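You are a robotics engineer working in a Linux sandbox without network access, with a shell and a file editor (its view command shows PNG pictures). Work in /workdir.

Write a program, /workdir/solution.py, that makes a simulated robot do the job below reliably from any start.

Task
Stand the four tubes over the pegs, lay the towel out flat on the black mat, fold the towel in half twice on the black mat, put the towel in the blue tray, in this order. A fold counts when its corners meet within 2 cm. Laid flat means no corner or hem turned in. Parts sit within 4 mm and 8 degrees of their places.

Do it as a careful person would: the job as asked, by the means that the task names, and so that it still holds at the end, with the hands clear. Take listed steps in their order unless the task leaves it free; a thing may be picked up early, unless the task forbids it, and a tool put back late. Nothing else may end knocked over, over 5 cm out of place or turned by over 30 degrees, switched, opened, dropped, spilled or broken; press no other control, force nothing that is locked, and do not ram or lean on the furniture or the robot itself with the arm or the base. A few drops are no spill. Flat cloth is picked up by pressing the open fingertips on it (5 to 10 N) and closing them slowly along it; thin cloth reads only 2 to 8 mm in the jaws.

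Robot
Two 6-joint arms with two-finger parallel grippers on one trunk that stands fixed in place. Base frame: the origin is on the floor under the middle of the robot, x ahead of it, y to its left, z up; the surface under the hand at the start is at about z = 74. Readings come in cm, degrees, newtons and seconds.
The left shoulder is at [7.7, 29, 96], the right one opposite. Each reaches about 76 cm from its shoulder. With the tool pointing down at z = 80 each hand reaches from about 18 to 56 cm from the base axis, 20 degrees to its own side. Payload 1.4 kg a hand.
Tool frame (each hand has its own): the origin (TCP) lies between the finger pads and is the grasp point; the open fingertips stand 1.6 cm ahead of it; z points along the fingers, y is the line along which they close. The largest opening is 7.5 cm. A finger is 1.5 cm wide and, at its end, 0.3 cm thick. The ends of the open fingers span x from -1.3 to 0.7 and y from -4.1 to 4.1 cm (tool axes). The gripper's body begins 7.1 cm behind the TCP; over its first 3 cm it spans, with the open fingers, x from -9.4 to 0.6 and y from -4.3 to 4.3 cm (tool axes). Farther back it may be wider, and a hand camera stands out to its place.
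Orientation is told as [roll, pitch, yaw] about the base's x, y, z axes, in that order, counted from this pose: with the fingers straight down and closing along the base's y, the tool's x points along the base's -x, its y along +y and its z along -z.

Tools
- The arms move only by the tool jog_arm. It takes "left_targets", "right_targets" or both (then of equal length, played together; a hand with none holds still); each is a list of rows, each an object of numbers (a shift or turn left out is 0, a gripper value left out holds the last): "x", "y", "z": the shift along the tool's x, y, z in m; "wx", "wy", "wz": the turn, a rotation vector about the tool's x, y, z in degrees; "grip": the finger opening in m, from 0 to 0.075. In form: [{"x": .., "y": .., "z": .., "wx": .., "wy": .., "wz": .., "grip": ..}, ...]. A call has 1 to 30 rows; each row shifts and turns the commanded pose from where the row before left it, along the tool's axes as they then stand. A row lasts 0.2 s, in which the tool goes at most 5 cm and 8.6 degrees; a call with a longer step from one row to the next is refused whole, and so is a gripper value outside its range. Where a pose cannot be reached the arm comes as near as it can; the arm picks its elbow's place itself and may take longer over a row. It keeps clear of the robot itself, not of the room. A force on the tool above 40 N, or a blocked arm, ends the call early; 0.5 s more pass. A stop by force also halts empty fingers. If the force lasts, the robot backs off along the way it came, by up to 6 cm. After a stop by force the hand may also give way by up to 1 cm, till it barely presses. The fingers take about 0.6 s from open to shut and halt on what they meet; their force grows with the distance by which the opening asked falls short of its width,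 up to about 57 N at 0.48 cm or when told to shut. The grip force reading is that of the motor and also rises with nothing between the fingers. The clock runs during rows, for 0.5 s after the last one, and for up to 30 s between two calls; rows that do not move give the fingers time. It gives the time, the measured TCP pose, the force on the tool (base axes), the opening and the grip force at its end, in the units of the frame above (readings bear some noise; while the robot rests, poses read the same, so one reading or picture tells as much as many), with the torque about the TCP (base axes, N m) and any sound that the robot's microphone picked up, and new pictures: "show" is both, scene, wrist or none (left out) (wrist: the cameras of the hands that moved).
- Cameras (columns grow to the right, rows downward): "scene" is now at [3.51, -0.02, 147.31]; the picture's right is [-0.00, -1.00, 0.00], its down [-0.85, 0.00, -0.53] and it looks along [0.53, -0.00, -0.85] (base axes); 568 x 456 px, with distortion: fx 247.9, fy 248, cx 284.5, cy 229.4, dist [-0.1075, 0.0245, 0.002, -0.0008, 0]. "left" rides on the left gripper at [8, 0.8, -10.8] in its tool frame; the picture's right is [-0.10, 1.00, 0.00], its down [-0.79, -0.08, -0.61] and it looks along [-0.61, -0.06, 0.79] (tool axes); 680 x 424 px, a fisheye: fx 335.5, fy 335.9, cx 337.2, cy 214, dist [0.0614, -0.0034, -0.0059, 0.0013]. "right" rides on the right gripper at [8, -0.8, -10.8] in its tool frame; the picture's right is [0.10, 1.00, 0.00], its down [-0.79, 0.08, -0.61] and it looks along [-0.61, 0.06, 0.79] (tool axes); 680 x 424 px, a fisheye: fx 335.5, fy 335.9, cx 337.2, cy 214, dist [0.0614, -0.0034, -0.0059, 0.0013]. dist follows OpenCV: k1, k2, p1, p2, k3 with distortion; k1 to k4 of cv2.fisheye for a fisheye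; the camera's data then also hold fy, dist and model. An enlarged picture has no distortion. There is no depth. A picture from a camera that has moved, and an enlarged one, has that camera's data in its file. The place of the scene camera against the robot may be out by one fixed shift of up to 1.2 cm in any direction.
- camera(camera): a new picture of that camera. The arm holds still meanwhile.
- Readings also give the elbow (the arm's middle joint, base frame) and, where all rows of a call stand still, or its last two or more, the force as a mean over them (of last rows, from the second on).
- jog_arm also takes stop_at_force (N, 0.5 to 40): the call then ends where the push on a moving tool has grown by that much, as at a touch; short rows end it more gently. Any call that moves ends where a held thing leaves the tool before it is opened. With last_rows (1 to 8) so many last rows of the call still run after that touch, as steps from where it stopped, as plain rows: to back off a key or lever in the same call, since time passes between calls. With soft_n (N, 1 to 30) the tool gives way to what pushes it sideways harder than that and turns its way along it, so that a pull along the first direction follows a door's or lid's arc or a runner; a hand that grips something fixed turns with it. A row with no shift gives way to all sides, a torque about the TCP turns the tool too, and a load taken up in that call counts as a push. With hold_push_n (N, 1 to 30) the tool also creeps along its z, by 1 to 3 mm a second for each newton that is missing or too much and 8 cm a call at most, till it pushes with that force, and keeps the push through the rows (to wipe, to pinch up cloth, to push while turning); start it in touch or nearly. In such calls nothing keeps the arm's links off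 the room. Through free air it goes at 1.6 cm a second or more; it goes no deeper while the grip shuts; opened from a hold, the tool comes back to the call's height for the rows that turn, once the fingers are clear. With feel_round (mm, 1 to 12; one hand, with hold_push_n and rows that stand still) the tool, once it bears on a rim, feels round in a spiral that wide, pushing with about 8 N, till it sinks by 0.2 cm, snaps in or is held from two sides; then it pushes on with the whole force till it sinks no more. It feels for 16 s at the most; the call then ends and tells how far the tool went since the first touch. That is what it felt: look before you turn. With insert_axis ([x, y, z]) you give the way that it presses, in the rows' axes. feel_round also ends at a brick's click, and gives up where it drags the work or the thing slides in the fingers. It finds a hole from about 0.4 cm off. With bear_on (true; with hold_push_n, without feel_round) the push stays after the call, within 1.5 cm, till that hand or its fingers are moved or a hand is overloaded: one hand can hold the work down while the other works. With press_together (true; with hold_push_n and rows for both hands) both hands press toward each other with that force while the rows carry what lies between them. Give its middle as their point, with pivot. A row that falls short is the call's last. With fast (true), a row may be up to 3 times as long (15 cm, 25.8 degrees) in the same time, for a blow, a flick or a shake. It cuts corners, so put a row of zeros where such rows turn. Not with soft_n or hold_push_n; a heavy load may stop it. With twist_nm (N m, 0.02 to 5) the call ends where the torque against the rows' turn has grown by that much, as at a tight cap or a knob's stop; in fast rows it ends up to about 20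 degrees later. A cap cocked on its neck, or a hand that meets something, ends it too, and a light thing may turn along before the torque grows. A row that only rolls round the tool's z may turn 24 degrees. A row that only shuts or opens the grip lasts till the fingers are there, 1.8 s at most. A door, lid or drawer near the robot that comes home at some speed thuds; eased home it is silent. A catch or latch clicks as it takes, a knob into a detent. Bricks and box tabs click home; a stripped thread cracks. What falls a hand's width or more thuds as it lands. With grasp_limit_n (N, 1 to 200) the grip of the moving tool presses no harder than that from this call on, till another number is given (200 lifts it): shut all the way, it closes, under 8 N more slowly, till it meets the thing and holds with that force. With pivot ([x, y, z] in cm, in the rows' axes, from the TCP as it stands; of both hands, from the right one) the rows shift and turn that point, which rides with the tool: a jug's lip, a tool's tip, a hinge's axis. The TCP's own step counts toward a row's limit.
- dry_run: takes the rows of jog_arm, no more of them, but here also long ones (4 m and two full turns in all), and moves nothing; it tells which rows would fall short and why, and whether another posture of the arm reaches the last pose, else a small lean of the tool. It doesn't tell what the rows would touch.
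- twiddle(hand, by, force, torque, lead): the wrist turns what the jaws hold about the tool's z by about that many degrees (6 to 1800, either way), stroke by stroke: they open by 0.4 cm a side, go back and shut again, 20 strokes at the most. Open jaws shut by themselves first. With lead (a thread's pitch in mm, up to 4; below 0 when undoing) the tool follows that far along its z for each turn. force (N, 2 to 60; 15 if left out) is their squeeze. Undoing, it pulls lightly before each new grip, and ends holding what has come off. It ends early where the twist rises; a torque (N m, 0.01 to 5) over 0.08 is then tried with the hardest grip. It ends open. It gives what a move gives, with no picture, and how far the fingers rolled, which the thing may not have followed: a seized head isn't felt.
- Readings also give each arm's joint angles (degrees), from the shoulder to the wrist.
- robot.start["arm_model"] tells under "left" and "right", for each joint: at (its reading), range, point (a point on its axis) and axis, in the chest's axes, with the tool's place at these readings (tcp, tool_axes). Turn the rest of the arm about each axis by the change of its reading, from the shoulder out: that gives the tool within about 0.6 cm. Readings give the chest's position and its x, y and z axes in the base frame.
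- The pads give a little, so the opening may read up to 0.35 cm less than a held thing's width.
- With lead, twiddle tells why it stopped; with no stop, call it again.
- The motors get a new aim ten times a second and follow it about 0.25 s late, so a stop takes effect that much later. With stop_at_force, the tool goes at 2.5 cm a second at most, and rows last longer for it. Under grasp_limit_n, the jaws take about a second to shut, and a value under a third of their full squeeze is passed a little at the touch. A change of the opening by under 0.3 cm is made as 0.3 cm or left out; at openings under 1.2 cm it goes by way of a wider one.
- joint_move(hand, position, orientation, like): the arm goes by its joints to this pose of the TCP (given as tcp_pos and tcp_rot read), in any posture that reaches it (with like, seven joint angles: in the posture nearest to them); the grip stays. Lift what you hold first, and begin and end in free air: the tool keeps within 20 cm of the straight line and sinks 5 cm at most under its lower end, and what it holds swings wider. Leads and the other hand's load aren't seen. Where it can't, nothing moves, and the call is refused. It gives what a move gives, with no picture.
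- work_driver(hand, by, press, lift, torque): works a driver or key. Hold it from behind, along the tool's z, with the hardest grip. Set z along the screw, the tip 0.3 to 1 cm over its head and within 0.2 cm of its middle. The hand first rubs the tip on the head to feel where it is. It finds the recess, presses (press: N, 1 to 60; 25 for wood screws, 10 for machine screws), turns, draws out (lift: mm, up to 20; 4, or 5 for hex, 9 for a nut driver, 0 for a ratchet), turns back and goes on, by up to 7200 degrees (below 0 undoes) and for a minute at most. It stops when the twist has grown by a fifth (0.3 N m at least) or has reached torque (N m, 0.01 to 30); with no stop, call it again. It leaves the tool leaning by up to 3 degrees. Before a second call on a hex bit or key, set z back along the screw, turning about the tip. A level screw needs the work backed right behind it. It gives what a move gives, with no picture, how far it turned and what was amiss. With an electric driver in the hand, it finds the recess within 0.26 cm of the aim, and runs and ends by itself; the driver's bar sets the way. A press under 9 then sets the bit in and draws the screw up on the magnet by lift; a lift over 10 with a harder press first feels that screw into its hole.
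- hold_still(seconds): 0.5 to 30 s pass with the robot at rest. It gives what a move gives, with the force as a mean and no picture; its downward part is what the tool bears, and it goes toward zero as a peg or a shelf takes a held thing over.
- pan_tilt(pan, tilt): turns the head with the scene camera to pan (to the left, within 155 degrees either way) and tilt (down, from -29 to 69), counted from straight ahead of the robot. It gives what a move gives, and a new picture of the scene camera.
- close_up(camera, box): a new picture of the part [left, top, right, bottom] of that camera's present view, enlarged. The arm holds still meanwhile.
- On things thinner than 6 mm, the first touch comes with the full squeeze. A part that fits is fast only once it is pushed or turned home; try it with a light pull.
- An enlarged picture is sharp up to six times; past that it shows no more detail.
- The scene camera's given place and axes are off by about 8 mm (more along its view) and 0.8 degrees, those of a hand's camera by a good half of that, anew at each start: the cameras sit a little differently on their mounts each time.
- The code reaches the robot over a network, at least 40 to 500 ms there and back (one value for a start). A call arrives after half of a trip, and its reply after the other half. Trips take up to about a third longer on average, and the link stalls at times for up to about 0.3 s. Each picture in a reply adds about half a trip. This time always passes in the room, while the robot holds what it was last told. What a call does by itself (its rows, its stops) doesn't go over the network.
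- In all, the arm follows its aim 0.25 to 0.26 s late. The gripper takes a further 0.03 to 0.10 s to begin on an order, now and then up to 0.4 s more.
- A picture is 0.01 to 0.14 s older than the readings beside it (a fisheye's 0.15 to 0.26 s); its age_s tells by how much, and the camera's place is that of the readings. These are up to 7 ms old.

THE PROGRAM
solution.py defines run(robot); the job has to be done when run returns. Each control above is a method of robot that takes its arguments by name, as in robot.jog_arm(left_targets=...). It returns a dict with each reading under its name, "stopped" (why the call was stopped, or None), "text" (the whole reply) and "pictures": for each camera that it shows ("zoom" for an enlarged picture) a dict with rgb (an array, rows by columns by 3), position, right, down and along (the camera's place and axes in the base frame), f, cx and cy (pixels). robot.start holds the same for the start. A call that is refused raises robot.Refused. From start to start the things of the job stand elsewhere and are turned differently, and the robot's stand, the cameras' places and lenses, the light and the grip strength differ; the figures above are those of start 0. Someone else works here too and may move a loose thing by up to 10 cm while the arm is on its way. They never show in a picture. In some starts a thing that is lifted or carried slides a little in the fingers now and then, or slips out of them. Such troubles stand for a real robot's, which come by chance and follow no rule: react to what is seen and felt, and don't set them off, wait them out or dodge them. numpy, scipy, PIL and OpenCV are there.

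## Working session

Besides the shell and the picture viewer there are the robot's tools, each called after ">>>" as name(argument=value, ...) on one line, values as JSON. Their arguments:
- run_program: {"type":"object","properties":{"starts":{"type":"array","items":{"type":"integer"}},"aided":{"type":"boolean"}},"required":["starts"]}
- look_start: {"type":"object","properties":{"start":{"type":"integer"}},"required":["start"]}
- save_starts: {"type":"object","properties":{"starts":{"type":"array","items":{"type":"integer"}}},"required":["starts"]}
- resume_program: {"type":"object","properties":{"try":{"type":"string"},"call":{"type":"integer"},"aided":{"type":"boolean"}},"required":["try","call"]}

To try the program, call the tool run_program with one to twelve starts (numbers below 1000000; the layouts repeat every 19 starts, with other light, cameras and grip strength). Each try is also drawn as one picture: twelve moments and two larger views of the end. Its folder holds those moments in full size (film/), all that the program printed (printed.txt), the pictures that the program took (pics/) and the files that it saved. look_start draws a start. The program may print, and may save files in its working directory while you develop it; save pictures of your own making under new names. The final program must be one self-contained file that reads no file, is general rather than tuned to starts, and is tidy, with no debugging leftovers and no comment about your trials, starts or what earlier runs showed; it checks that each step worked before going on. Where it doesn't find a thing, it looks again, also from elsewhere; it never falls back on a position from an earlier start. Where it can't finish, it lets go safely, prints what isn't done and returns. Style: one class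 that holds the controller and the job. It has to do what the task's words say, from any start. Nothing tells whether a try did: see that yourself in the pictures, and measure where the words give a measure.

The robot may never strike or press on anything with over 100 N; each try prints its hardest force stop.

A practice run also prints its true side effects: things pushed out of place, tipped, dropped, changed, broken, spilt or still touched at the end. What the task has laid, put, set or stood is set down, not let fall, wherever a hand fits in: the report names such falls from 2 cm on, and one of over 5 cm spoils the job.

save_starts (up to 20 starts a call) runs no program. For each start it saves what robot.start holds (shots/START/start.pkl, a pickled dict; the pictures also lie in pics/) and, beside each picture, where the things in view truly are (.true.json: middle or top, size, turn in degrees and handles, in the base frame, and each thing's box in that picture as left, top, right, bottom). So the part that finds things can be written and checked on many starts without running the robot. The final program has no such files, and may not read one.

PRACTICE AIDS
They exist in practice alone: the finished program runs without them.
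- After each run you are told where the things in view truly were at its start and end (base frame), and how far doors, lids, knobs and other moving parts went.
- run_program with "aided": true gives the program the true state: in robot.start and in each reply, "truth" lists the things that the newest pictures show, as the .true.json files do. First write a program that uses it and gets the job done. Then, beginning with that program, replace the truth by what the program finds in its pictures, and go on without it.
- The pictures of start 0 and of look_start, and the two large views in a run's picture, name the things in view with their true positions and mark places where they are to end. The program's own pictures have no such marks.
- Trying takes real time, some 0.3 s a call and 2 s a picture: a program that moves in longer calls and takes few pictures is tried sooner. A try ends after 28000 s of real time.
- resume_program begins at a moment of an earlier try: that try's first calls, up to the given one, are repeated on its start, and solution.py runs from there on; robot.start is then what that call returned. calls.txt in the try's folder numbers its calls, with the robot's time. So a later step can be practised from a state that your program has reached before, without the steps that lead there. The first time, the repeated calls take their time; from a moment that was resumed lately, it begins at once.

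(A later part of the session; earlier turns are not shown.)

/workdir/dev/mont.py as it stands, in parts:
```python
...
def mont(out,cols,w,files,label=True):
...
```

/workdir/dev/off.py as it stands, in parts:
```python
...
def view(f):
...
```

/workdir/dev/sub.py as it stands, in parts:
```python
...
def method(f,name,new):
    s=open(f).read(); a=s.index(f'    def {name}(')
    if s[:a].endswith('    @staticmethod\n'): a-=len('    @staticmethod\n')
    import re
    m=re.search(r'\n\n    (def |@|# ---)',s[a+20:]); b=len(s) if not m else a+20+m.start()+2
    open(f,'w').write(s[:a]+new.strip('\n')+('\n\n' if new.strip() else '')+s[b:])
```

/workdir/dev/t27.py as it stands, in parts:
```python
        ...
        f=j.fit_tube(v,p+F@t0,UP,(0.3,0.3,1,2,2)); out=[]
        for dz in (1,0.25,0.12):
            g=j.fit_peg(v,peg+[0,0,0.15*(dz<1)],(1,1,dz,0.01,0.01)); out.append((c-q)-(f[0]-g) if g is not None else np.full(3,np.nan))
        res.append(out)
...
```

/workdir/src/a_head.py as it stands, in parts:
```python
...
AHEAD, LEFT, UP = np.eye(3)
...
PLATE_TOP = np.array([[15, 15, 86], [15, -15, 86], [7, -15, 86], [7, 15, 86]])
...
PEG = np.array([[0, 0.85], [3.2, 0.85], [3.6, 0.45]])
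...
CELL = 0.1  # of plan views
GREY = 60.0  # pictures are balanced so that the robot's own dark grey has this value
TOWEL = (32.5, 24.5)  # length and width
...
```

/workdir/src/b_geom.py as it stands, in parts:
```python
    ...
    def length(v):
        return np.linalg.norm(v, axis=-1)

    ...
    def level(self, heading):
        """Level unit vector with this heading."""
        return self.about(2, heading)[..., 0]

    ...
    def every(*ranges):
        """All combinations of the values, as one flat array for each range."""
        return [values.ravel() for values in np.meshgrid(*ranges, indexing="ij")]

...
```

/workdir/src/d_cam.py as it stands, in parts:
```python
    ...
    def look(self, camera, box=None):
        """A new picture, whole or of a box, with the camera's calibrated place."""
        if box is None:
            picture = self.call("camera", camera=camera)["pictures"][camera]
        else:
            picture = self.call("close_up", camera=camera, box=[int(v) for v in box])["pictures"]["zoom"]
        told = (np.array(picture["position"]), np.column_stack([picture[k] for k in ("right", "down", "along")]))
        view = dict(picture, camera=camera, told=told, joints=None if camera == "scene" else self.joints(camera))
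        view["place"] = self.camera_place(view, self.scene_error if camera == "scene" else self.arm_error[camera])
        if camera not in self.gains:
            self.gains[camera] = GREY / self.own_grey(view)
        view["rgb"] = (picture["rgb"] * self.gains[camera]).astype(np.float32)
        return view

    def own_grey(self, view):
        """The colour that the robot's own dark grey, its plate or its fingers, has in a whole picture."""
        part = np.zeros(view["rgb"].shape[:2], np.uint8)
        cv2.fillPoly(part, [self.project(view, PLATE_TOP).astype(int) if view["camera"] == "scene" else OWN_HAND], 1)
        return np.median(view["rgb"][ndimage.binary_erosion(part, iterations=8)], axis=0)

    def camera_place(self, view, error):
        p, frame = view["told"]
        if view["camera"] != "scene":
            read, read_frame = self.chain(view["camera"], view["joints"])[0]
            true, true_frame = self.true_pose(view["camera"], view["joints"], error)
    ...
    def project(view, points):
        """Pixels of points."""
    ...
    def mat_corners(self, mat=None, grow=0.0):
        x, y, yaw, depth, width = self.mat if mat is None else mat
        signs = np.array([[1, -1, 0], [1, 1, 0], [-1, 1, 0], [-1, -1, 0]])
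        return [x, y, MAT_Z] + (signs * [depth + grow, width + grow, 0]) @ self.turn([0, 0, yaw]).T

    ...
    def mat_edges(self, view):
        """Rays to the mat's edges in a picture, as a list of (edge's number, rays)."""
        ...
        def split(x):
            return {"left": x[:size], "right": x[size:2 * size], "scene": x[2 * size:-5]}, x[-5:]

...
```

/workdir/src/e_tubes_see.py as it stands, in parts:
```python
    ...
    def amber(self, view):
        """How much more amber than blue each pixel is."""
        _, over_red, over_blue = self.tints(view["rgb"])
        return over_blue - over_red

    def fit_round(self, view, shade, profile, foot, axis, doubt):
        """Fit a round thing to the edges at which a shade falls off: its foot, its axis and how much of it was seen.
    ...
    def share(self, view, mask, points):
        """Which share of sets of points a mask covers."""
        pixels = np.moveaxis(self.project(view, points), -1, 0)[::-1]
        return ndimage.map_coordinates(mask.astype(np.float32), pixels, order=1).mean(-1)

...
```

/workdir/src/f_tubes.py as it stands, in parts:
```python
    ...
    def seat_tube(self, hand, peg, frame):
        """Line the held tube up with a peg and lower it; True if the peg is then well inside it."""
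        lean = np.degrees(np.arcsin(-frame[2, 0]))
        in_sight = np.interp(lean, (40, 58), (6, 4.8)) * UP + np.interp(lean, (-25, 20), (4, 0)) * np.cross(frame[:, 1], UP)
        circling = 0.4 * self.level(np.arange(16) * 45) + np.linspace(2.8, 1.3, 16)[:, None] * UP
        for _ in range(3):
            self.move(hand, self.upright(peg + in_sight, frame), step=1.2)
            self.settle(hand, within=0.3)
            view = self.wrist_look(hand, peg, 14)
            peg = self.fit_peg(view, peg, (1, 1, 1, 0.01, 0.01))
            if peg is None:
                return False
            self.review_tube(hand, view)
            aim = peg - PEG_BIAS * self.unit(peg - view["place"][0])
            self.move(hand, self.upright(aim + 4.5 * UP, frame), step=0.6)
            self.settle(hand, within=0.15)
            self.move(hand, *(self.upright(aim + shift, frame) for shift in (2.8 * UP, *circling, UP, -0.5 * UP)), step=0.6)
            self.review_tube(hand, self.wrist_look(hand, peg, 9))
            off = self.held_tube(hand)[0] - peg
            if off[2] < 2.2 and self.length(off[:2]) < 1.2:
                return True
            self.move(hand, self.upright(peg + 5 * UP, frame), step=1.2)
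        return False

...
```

View /workdir/pics/m.png

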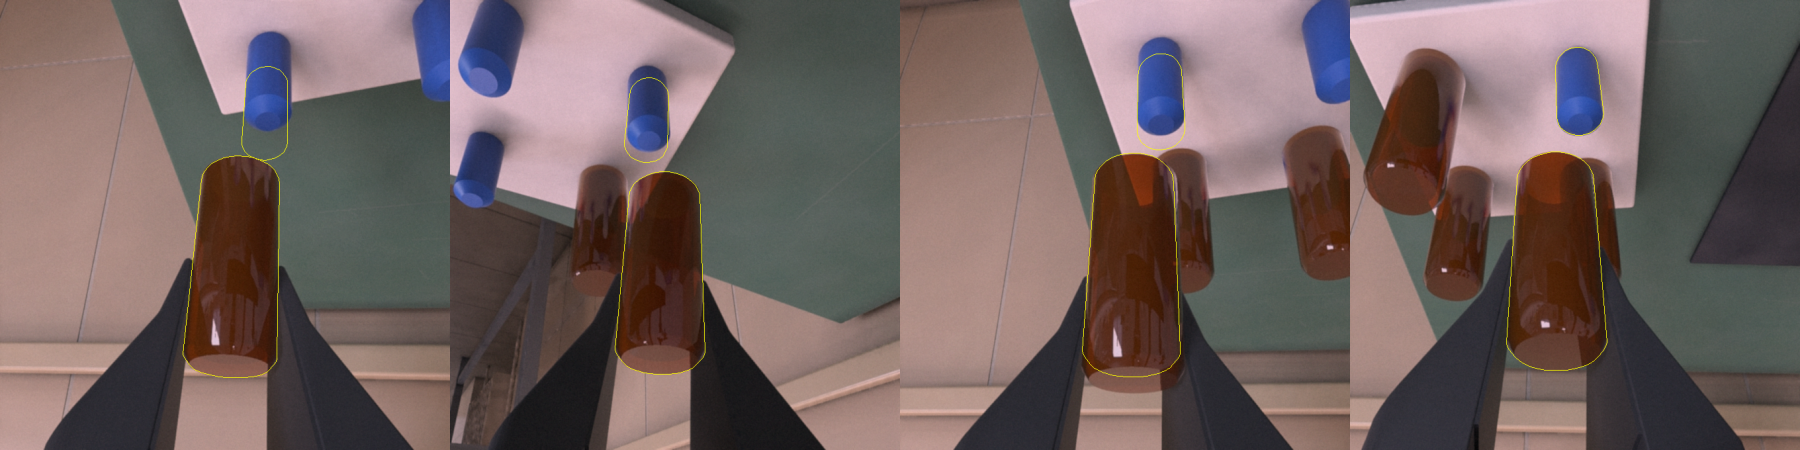

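```bash
cd /workdir; python3 - <<'EOF'
import sys; sys.path.insert(0,'dev'); from off import *
for d in sorted(glob.glob('runs/06[24]_*')):
    if not os.path.exists(d+'/state_cal.pkl'): continue
    j=job(d[5:]); print(d[5:],''.join(str(len(e)) if v['camera']!='scene' else f'{len(e)} ' for v,e in j.sightings),j.gains['left'],j.gains['right'],j.gains['scene'],j.mat)
mont('pics/m.png',4,450,[bgr(view(f)) for f in sorted(glob.glob('runs/064_start106/v/*_right.png'))[:8]]+sorted(glob.glob('runs/064_start106/v/*_right.png'))[:4])
EOF
```

```text
062_start100 4 3443343233223433 [1.2  1.15 1.2 ] [1.54 1.58 1.76] [1.05 1.05 1.09] [37.76 -1.29 -0.21 18.22 21.26]
062_start101 4 3334333243223433 [0.97 0.97 1.03] [0.92 0.98 1.13] [0.91 0.98 1.05] [48.27 -2.01 -0.71 18.07 21.07]
062_start102 4 4432344344423442 [1.07 1.07 1.13] [0.77 0.92 1.11] [1.13 1.28 1.43] [42.85  2.9  -0.25 18.03 21.04]
062_start104 4 3432343243223433 [1.11 1.13 1.25] [1.05 1.07 1.18] [0.82 0.85 0.85] [42.96  3.54  0.2  18.15 21.19]
062_start95 4 34334324223443 [0.91 0.91 0.94] [1.28 1.28 1.33] [0.9  0.94 0.97] [48.01 -1.25 -0.19 18.03 21.05]
062_start96 4 3444343244323443 [1.15 1.22 1.36] [1.02 1.07 1.18] [0.95 1.02 1.09] [43.23 -6.18  0.23 18.05 21.09]
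062_start97 4 4433343343323443 [1.07 1.03 1.07] [0.86 0.94 1.03] [0.87 0.88 0.92] [48.04 -1.36 -0.12 18.09 21.11]
062_start98 4 4333344344323442 [1.46 1.58 1.71] [0.94 0.95 1.02] [0.88 0.91 0.97] [43.4  -2.92 -1.29 18.11 21.15]
062_start99 4 3432332243223443 [1.   1.02 1.13] [1.18 1.22 1.3 ] [0.97 1.   1.02] [48.38 -1.15 -0.41 18.18 21.23]
064_start103 4 3433344334333443 [1.03 1.07 1.09] [1.05 1.09 1.09] [1.   0.91 0.86] [38.1  -2.1  -0.55 18.2  21.27]
064_start105 4 4432343243233433 [0.83 0.83 0.81] [0.82 0.86 0.87] [0.88 0.94 0.94] [43.19  3.33 -0.37 18.05 21.08]
064_start106 4 3332344300000000 [0.97 0.97 0.94] [1.09 0.85 0.87] [1.   0.98 0.95] [38.68 -1.76  0.18 18.22 21.25]
064_start108 4 4442343244323433 [1.13 1.   0.97] [0.94 1.05 1.2 ] [0.72 0.74 0.76] [43.49  3.4  -0.12 18.04 21.06]
064_start109 4 3332344343223443 [1.03 1.05 1.11] [1.   1.07 1.2 ] [1.09 1.09 1.07] [43.52  3.9   0.04 18.15 21.18]
064_start111 4 3443343232223443 [1.09 1.18 1.3 ] [1.02 1.11 1.3 ] [0.86 0.98 1.13] [37.15  3.91  0.42 18.18 21.21]
064_start112 4 4424433223443 [1.11 1.13 1.15] [1.09 1.11 1.2 ] [1.02 1.03 1.07] [48.57 -1.16  0.55 18.13 21.19]
064_start116 4 4333343343323443 [0.98 0.98 1.02] [0.94 1.   1.09] [1.05 1.15 1.22] [48.57 -1.8   0.06 18.09 21.11]
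```

View /workdir/pics/m.png

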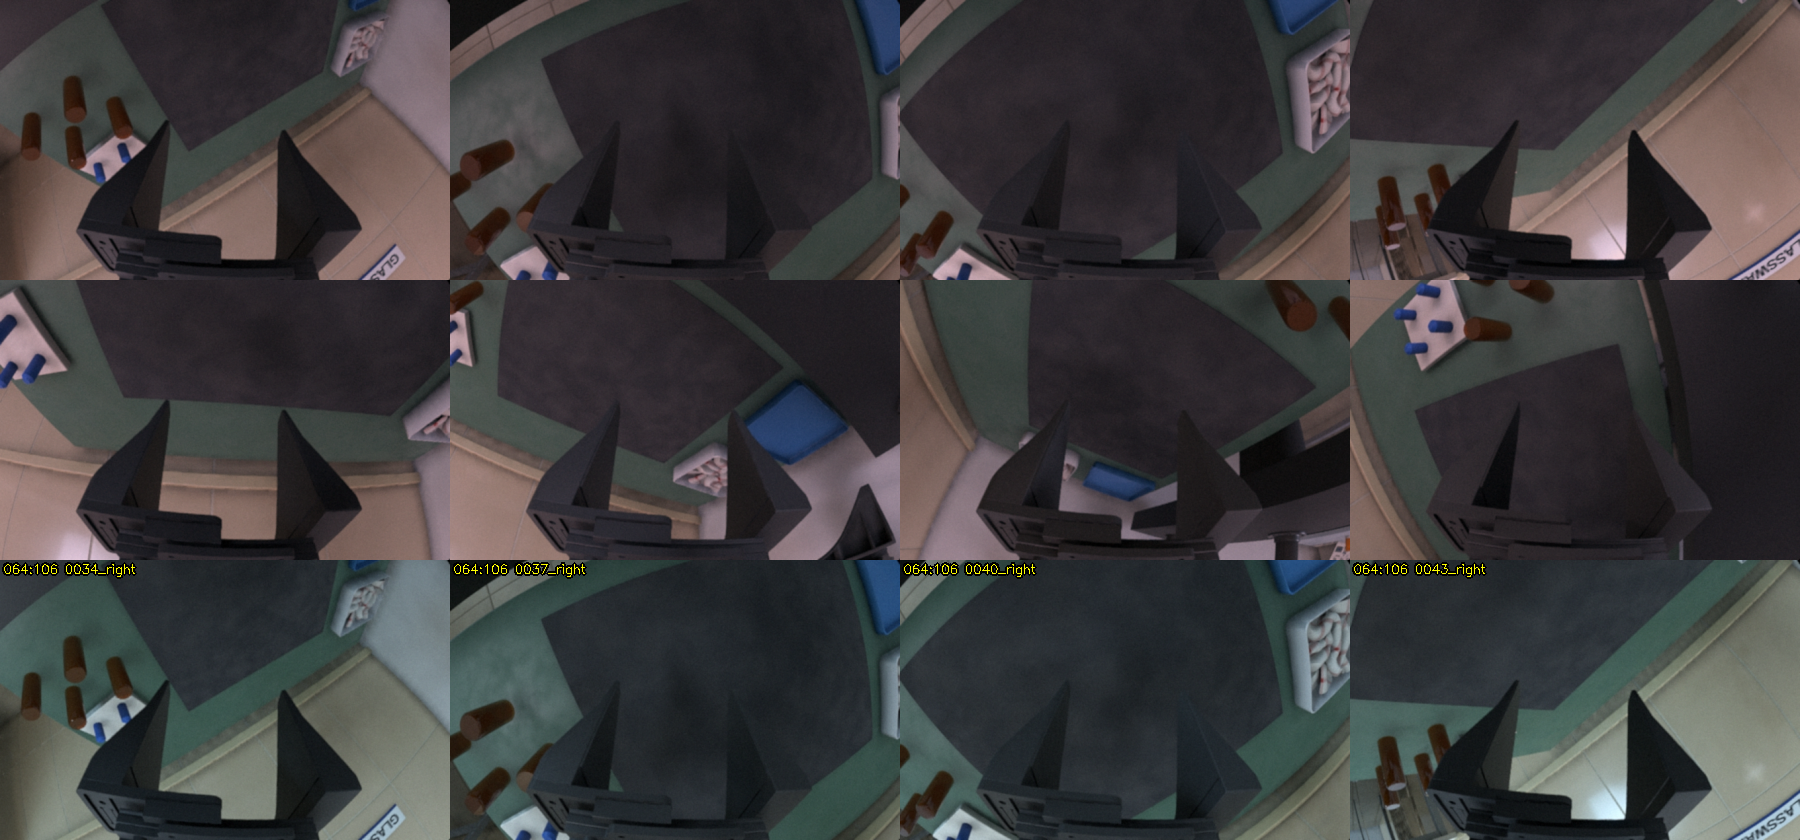

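```bash
cd /workdir; python3 - <<'EOF'
import sys; sys.path.insert(0,'dev'); from sub import *
method('src/d_cam.py','own_grey','''
    def own_grey(self, view):
        """The colour that dark grey has in a whole picture: the robot's plate, or for a hand's camera the mat."""
        a, b, _, d = PLATE_TOP if view["camera"] == "scene" else self.mat_corners()
        u, v = self.every(*[np.linspace(0.15, 0.85, 30)] * 2)
        pixels = self.project(view, a + np.outer(u, b - a) + np.outer(v, d - a)).astype(int)
        columns, rows = pixels[((pixels >= 0) & (pixels < view["rgb"].shape[1::-1])).all(1)].T
        colours = cv2.blur(view["rgb"].astype(np.float32), (5, 5))[rows, columns] + 1
        return np.median(colours / colours[:, 1:2], axis=0) * np.median(colours[:, 1])
''')
method('src/e_tubes_see.py','fit_peg','''
    def fit_peg(self, view, foot, doubt=(1, 1, 0.01, 0.01, 0.01), reach=0.0):
        """The foot of a free peg that is near the given place, sought that far around; None if there is none."""
        blue = -self.amber(view)
        shifts = np.stack(self.every(*[np.arange(-reach, reach + 0.1, 0.2)] * 2, [0]), -1)
        body = (np.linspace(0.2, 3.3, 6)[:, None, None] * UP + 0.6 * self.level(np.arange(0, 360, 60))).reshape(-1, 3)
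        foot = foot + shifts[np.argmax(self.share(view, blue > 0.5, foot + shifts[:, None] + body) - 0.03 * self.length(shifts))]
        foot = self.fit_round(view, np.clip(blue, -0.2, 1), PEG, foot, UP, doubt)[0]
        return foot if self.share(view, blue > 0.5, foot + np.outer([1.3, 2, 2.6, 3.2], UP)) > 0.45 else None
''')
sub('src/f_tubes.py',"self.fit_peg(view, peg, (1, 1, 1, 0.01, 0.01))","self.fit_peg(view, peg, (1, 1, 0.4, 0.01, 0.01), 2)")
sub('src/a_head.py',"GREY = 60.0  # pictures are balanced so that the robot's own dark grey has this value","GREY = 60.0  # pictures are balanced so that dark grey has this value")
sub('dev/t27.py',"for dz in (1,0.25,0.12):\n            g=j.fit_peg(v,peg+[0,0,0.15*(dz<1)],(1,1,dz,0.01,0.01))","for dz,r in ((1,0),(1,2),(0.4,2)):\n            g=j.fit_peg(v,peg,(1,1,dz,0.01,0.01),r)")
EOF
OMP_NUM_THREADS=1 python3 dev/t27.py
python3 - <<'EOF'
import sys; sys.path.insert(0,'dev'); from off import *
for d in sorted(glob.glob('runs/06[24]_*')+glob.glob('runs/055_*')):
    if not os.path.exists(d+'/state_cal.pkl'): continue
    j=job(d[5:]); out=''; old=''.join(str(len(e)) for v,e in j.sightings); G=[]
    for cam in ('scene','left','right'):
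        fs=sorted(glob.glob(d+f'/v/00[0-5]?_{cam}.pkl')); fs=[f for f in fs if int(f.split('/')[-1][:4])<57][:8]
        v=view(fs[0]); v['rgb']=v['rgb']/v['gain']; g=GREY/j.own_grey(v); G.append(g/v['gain'])
        if cam!='scene':
            for f in fs: v=view(f); v['rgb']=(v['rgb']/v['gain']*g).astype(np.float32); out+=str(len(j.mat_edges(v)))
    print(d[5:].ljust(13),old[1:].ljust(16),out.ljust(16),*G)
EOF
```

```text
76 [-0.19 -0.1   0.03 -0.54 -0.09  0.11 -0.54 -0.09  0.11]
104 [-0.27 -0.56  0.04 -0.46 -0.21  0.04 -0.46 -0.24  0.01]
132 [-0.76  0.03  1.34 -1.    0.03  0.73 -1.    0.03  0.72]
162 [-0.41 -0.05  0.07 -0.42 -0.06  0.1  -0.41 -0.05  0.08]
[[ 0.07 -0.03 -0.09]
 [ 0.07 -0.03 -0.1 ]
 [ 0.08 -0.03 -0.12]]
[[0.17 0.09 0.21]
 [0.21 0.07 0.14]
 [0.22 0.07 0.14]]
[[0.84 0.52 1.43]
 [1.07 0.19 0.84]
 [1.08 0.22 0.84]]
055_start76   34234324323443   442344243234433  [0.99 0.99 1.  ] [0.87 0.91 0.88] [0.86 0.84 0.82]
055_start77   4433344344223443 4433344344323443 [0.98 0.98 0.97] [0.98 1.02 1.03] [1.02 1.03 1.02]
055_start78   4334343343423443 4334344343423443 [0.97 0.97 0.97] [0.94 0.99 0.97] [0.85 0.82 0.8 ]
055_start81   3442344234223433 3442344234323433 [0.99 0.98 0.98] [0.89 0.89 0.85] [0.92 0.91 0.86]
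055_start83   4442343344223443 4442344344323443 [0.98 0.98 0.98] [0.88 0.9  0.87] [0.87 0.87 0.83]
055_start84   3433343333223443 3433344334323443 [0.97 0.97 0.97] [0.84 0.86 0.81] [0.79 0.76 0.69]
055_start87   3333344334223443 3333344334323443 [0.99 0.99 0.99] [0.9  0.92 0.88] [0.85 0.83 0.79]
055_start88   243333323223433  443334433233433  [1.   0.99 0.99] [0.86 0.9  0.83] [1.05 1.06 1.05]
055_start90   4332343333323432 4332344344423442 [0.98 0.97 0.98] [0.93 0.92 0.86] [0.98 0.93 0.83]
055_start91   3433343344223433 4433344344333433 [0.98 0.98 0.98] [0.9  0.93 0.91] [1.03 1.02 0.98]
062_start100  3443343233223433 3443344234323433 [0.98 0.98 0.98] [0.93 0.97 0.92] [0.79 0.78 0.72]
062_start101  3334333243223433 4334344344323443 [0.99 0.99 0.98] [0.82 0.86 0.82] [0.91 0.9  0.83]
062_start102  4432344344423442 4432344344423442 [0.98 0.97 0.96] [0.88 0.89 0.9 ] [0.95 0.91 0.86]
062_start104  3432343243223433 4432344344333443 [0.98 0.97 0.98] [0.78 0.76 0.69] [0.9  0.86 0.77]
062_start95   34334324223443   443344343334433  [0.99 0.98 0.98] [0.78 0.79 0.76] [0.73 0.75 0.72]
062_start96   3444343244323443 4444344344333443 [0.99 0.98 0.98] [0.88 0.9  0.86] [0.93 0.9  0.85]
062_start97   4433343343323443 4433344343323443 [0.98 0.99 0.99] [0.83 0.87 0.86] [0.92 0.91 0.88]
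062_start98   4333344344323442 4333344344423442 [0.99 0.99 0.99] [0.8  0.79 0.76] [0.95 0.95 0.9 ]
062_start99   3432332243223443 4432344344333443 [0.99 0.98 0.97] [0.76 0.77 0.69] [0.77 0.76 0.71]
064_start103  3433344334333443 3433344334333443 [0.98 0.99 0.99] [0.92 0.9  0.87] [1.09 1.08 1.06]
064_start105  4432343243233433 4432344343333433 [0.98 0.98 0.98] [0.99 1.01 0.99] [1.14 1.13 1.07]
064_start106  3332344300000000 3332344334223443 [0.99 0.98 0.98] [1.   0.99 0.98] [1.38 1.57 1.39]
064_start108  4442343244323433 4442344344423433 [0.98 0.98 0.98] [0.81 0.84 0.83] [0.85 0.83 0.79]
064_start109  3332344343223443 3332344344333443 [0.98 0.98 0.97] [0.92 0.91 0.85] [1.02 0.98 0.89]
064_start111  3443343232223443 3443344233433443 [0.98 0.97 0.98] [0.84 0.85 0.81] [0.96 0.96 0.88]
064_start112  4424433223443    44244334234432   [0.99 0.99 0.97] [0.82 0.82 0.79] [0.89 0.89 0.83]
064_start116  4333343343323443 4333344343323443 [0.99 0.97 0.98] [0.87 0.94 0.95] [1.02 0.99 0.94]
```

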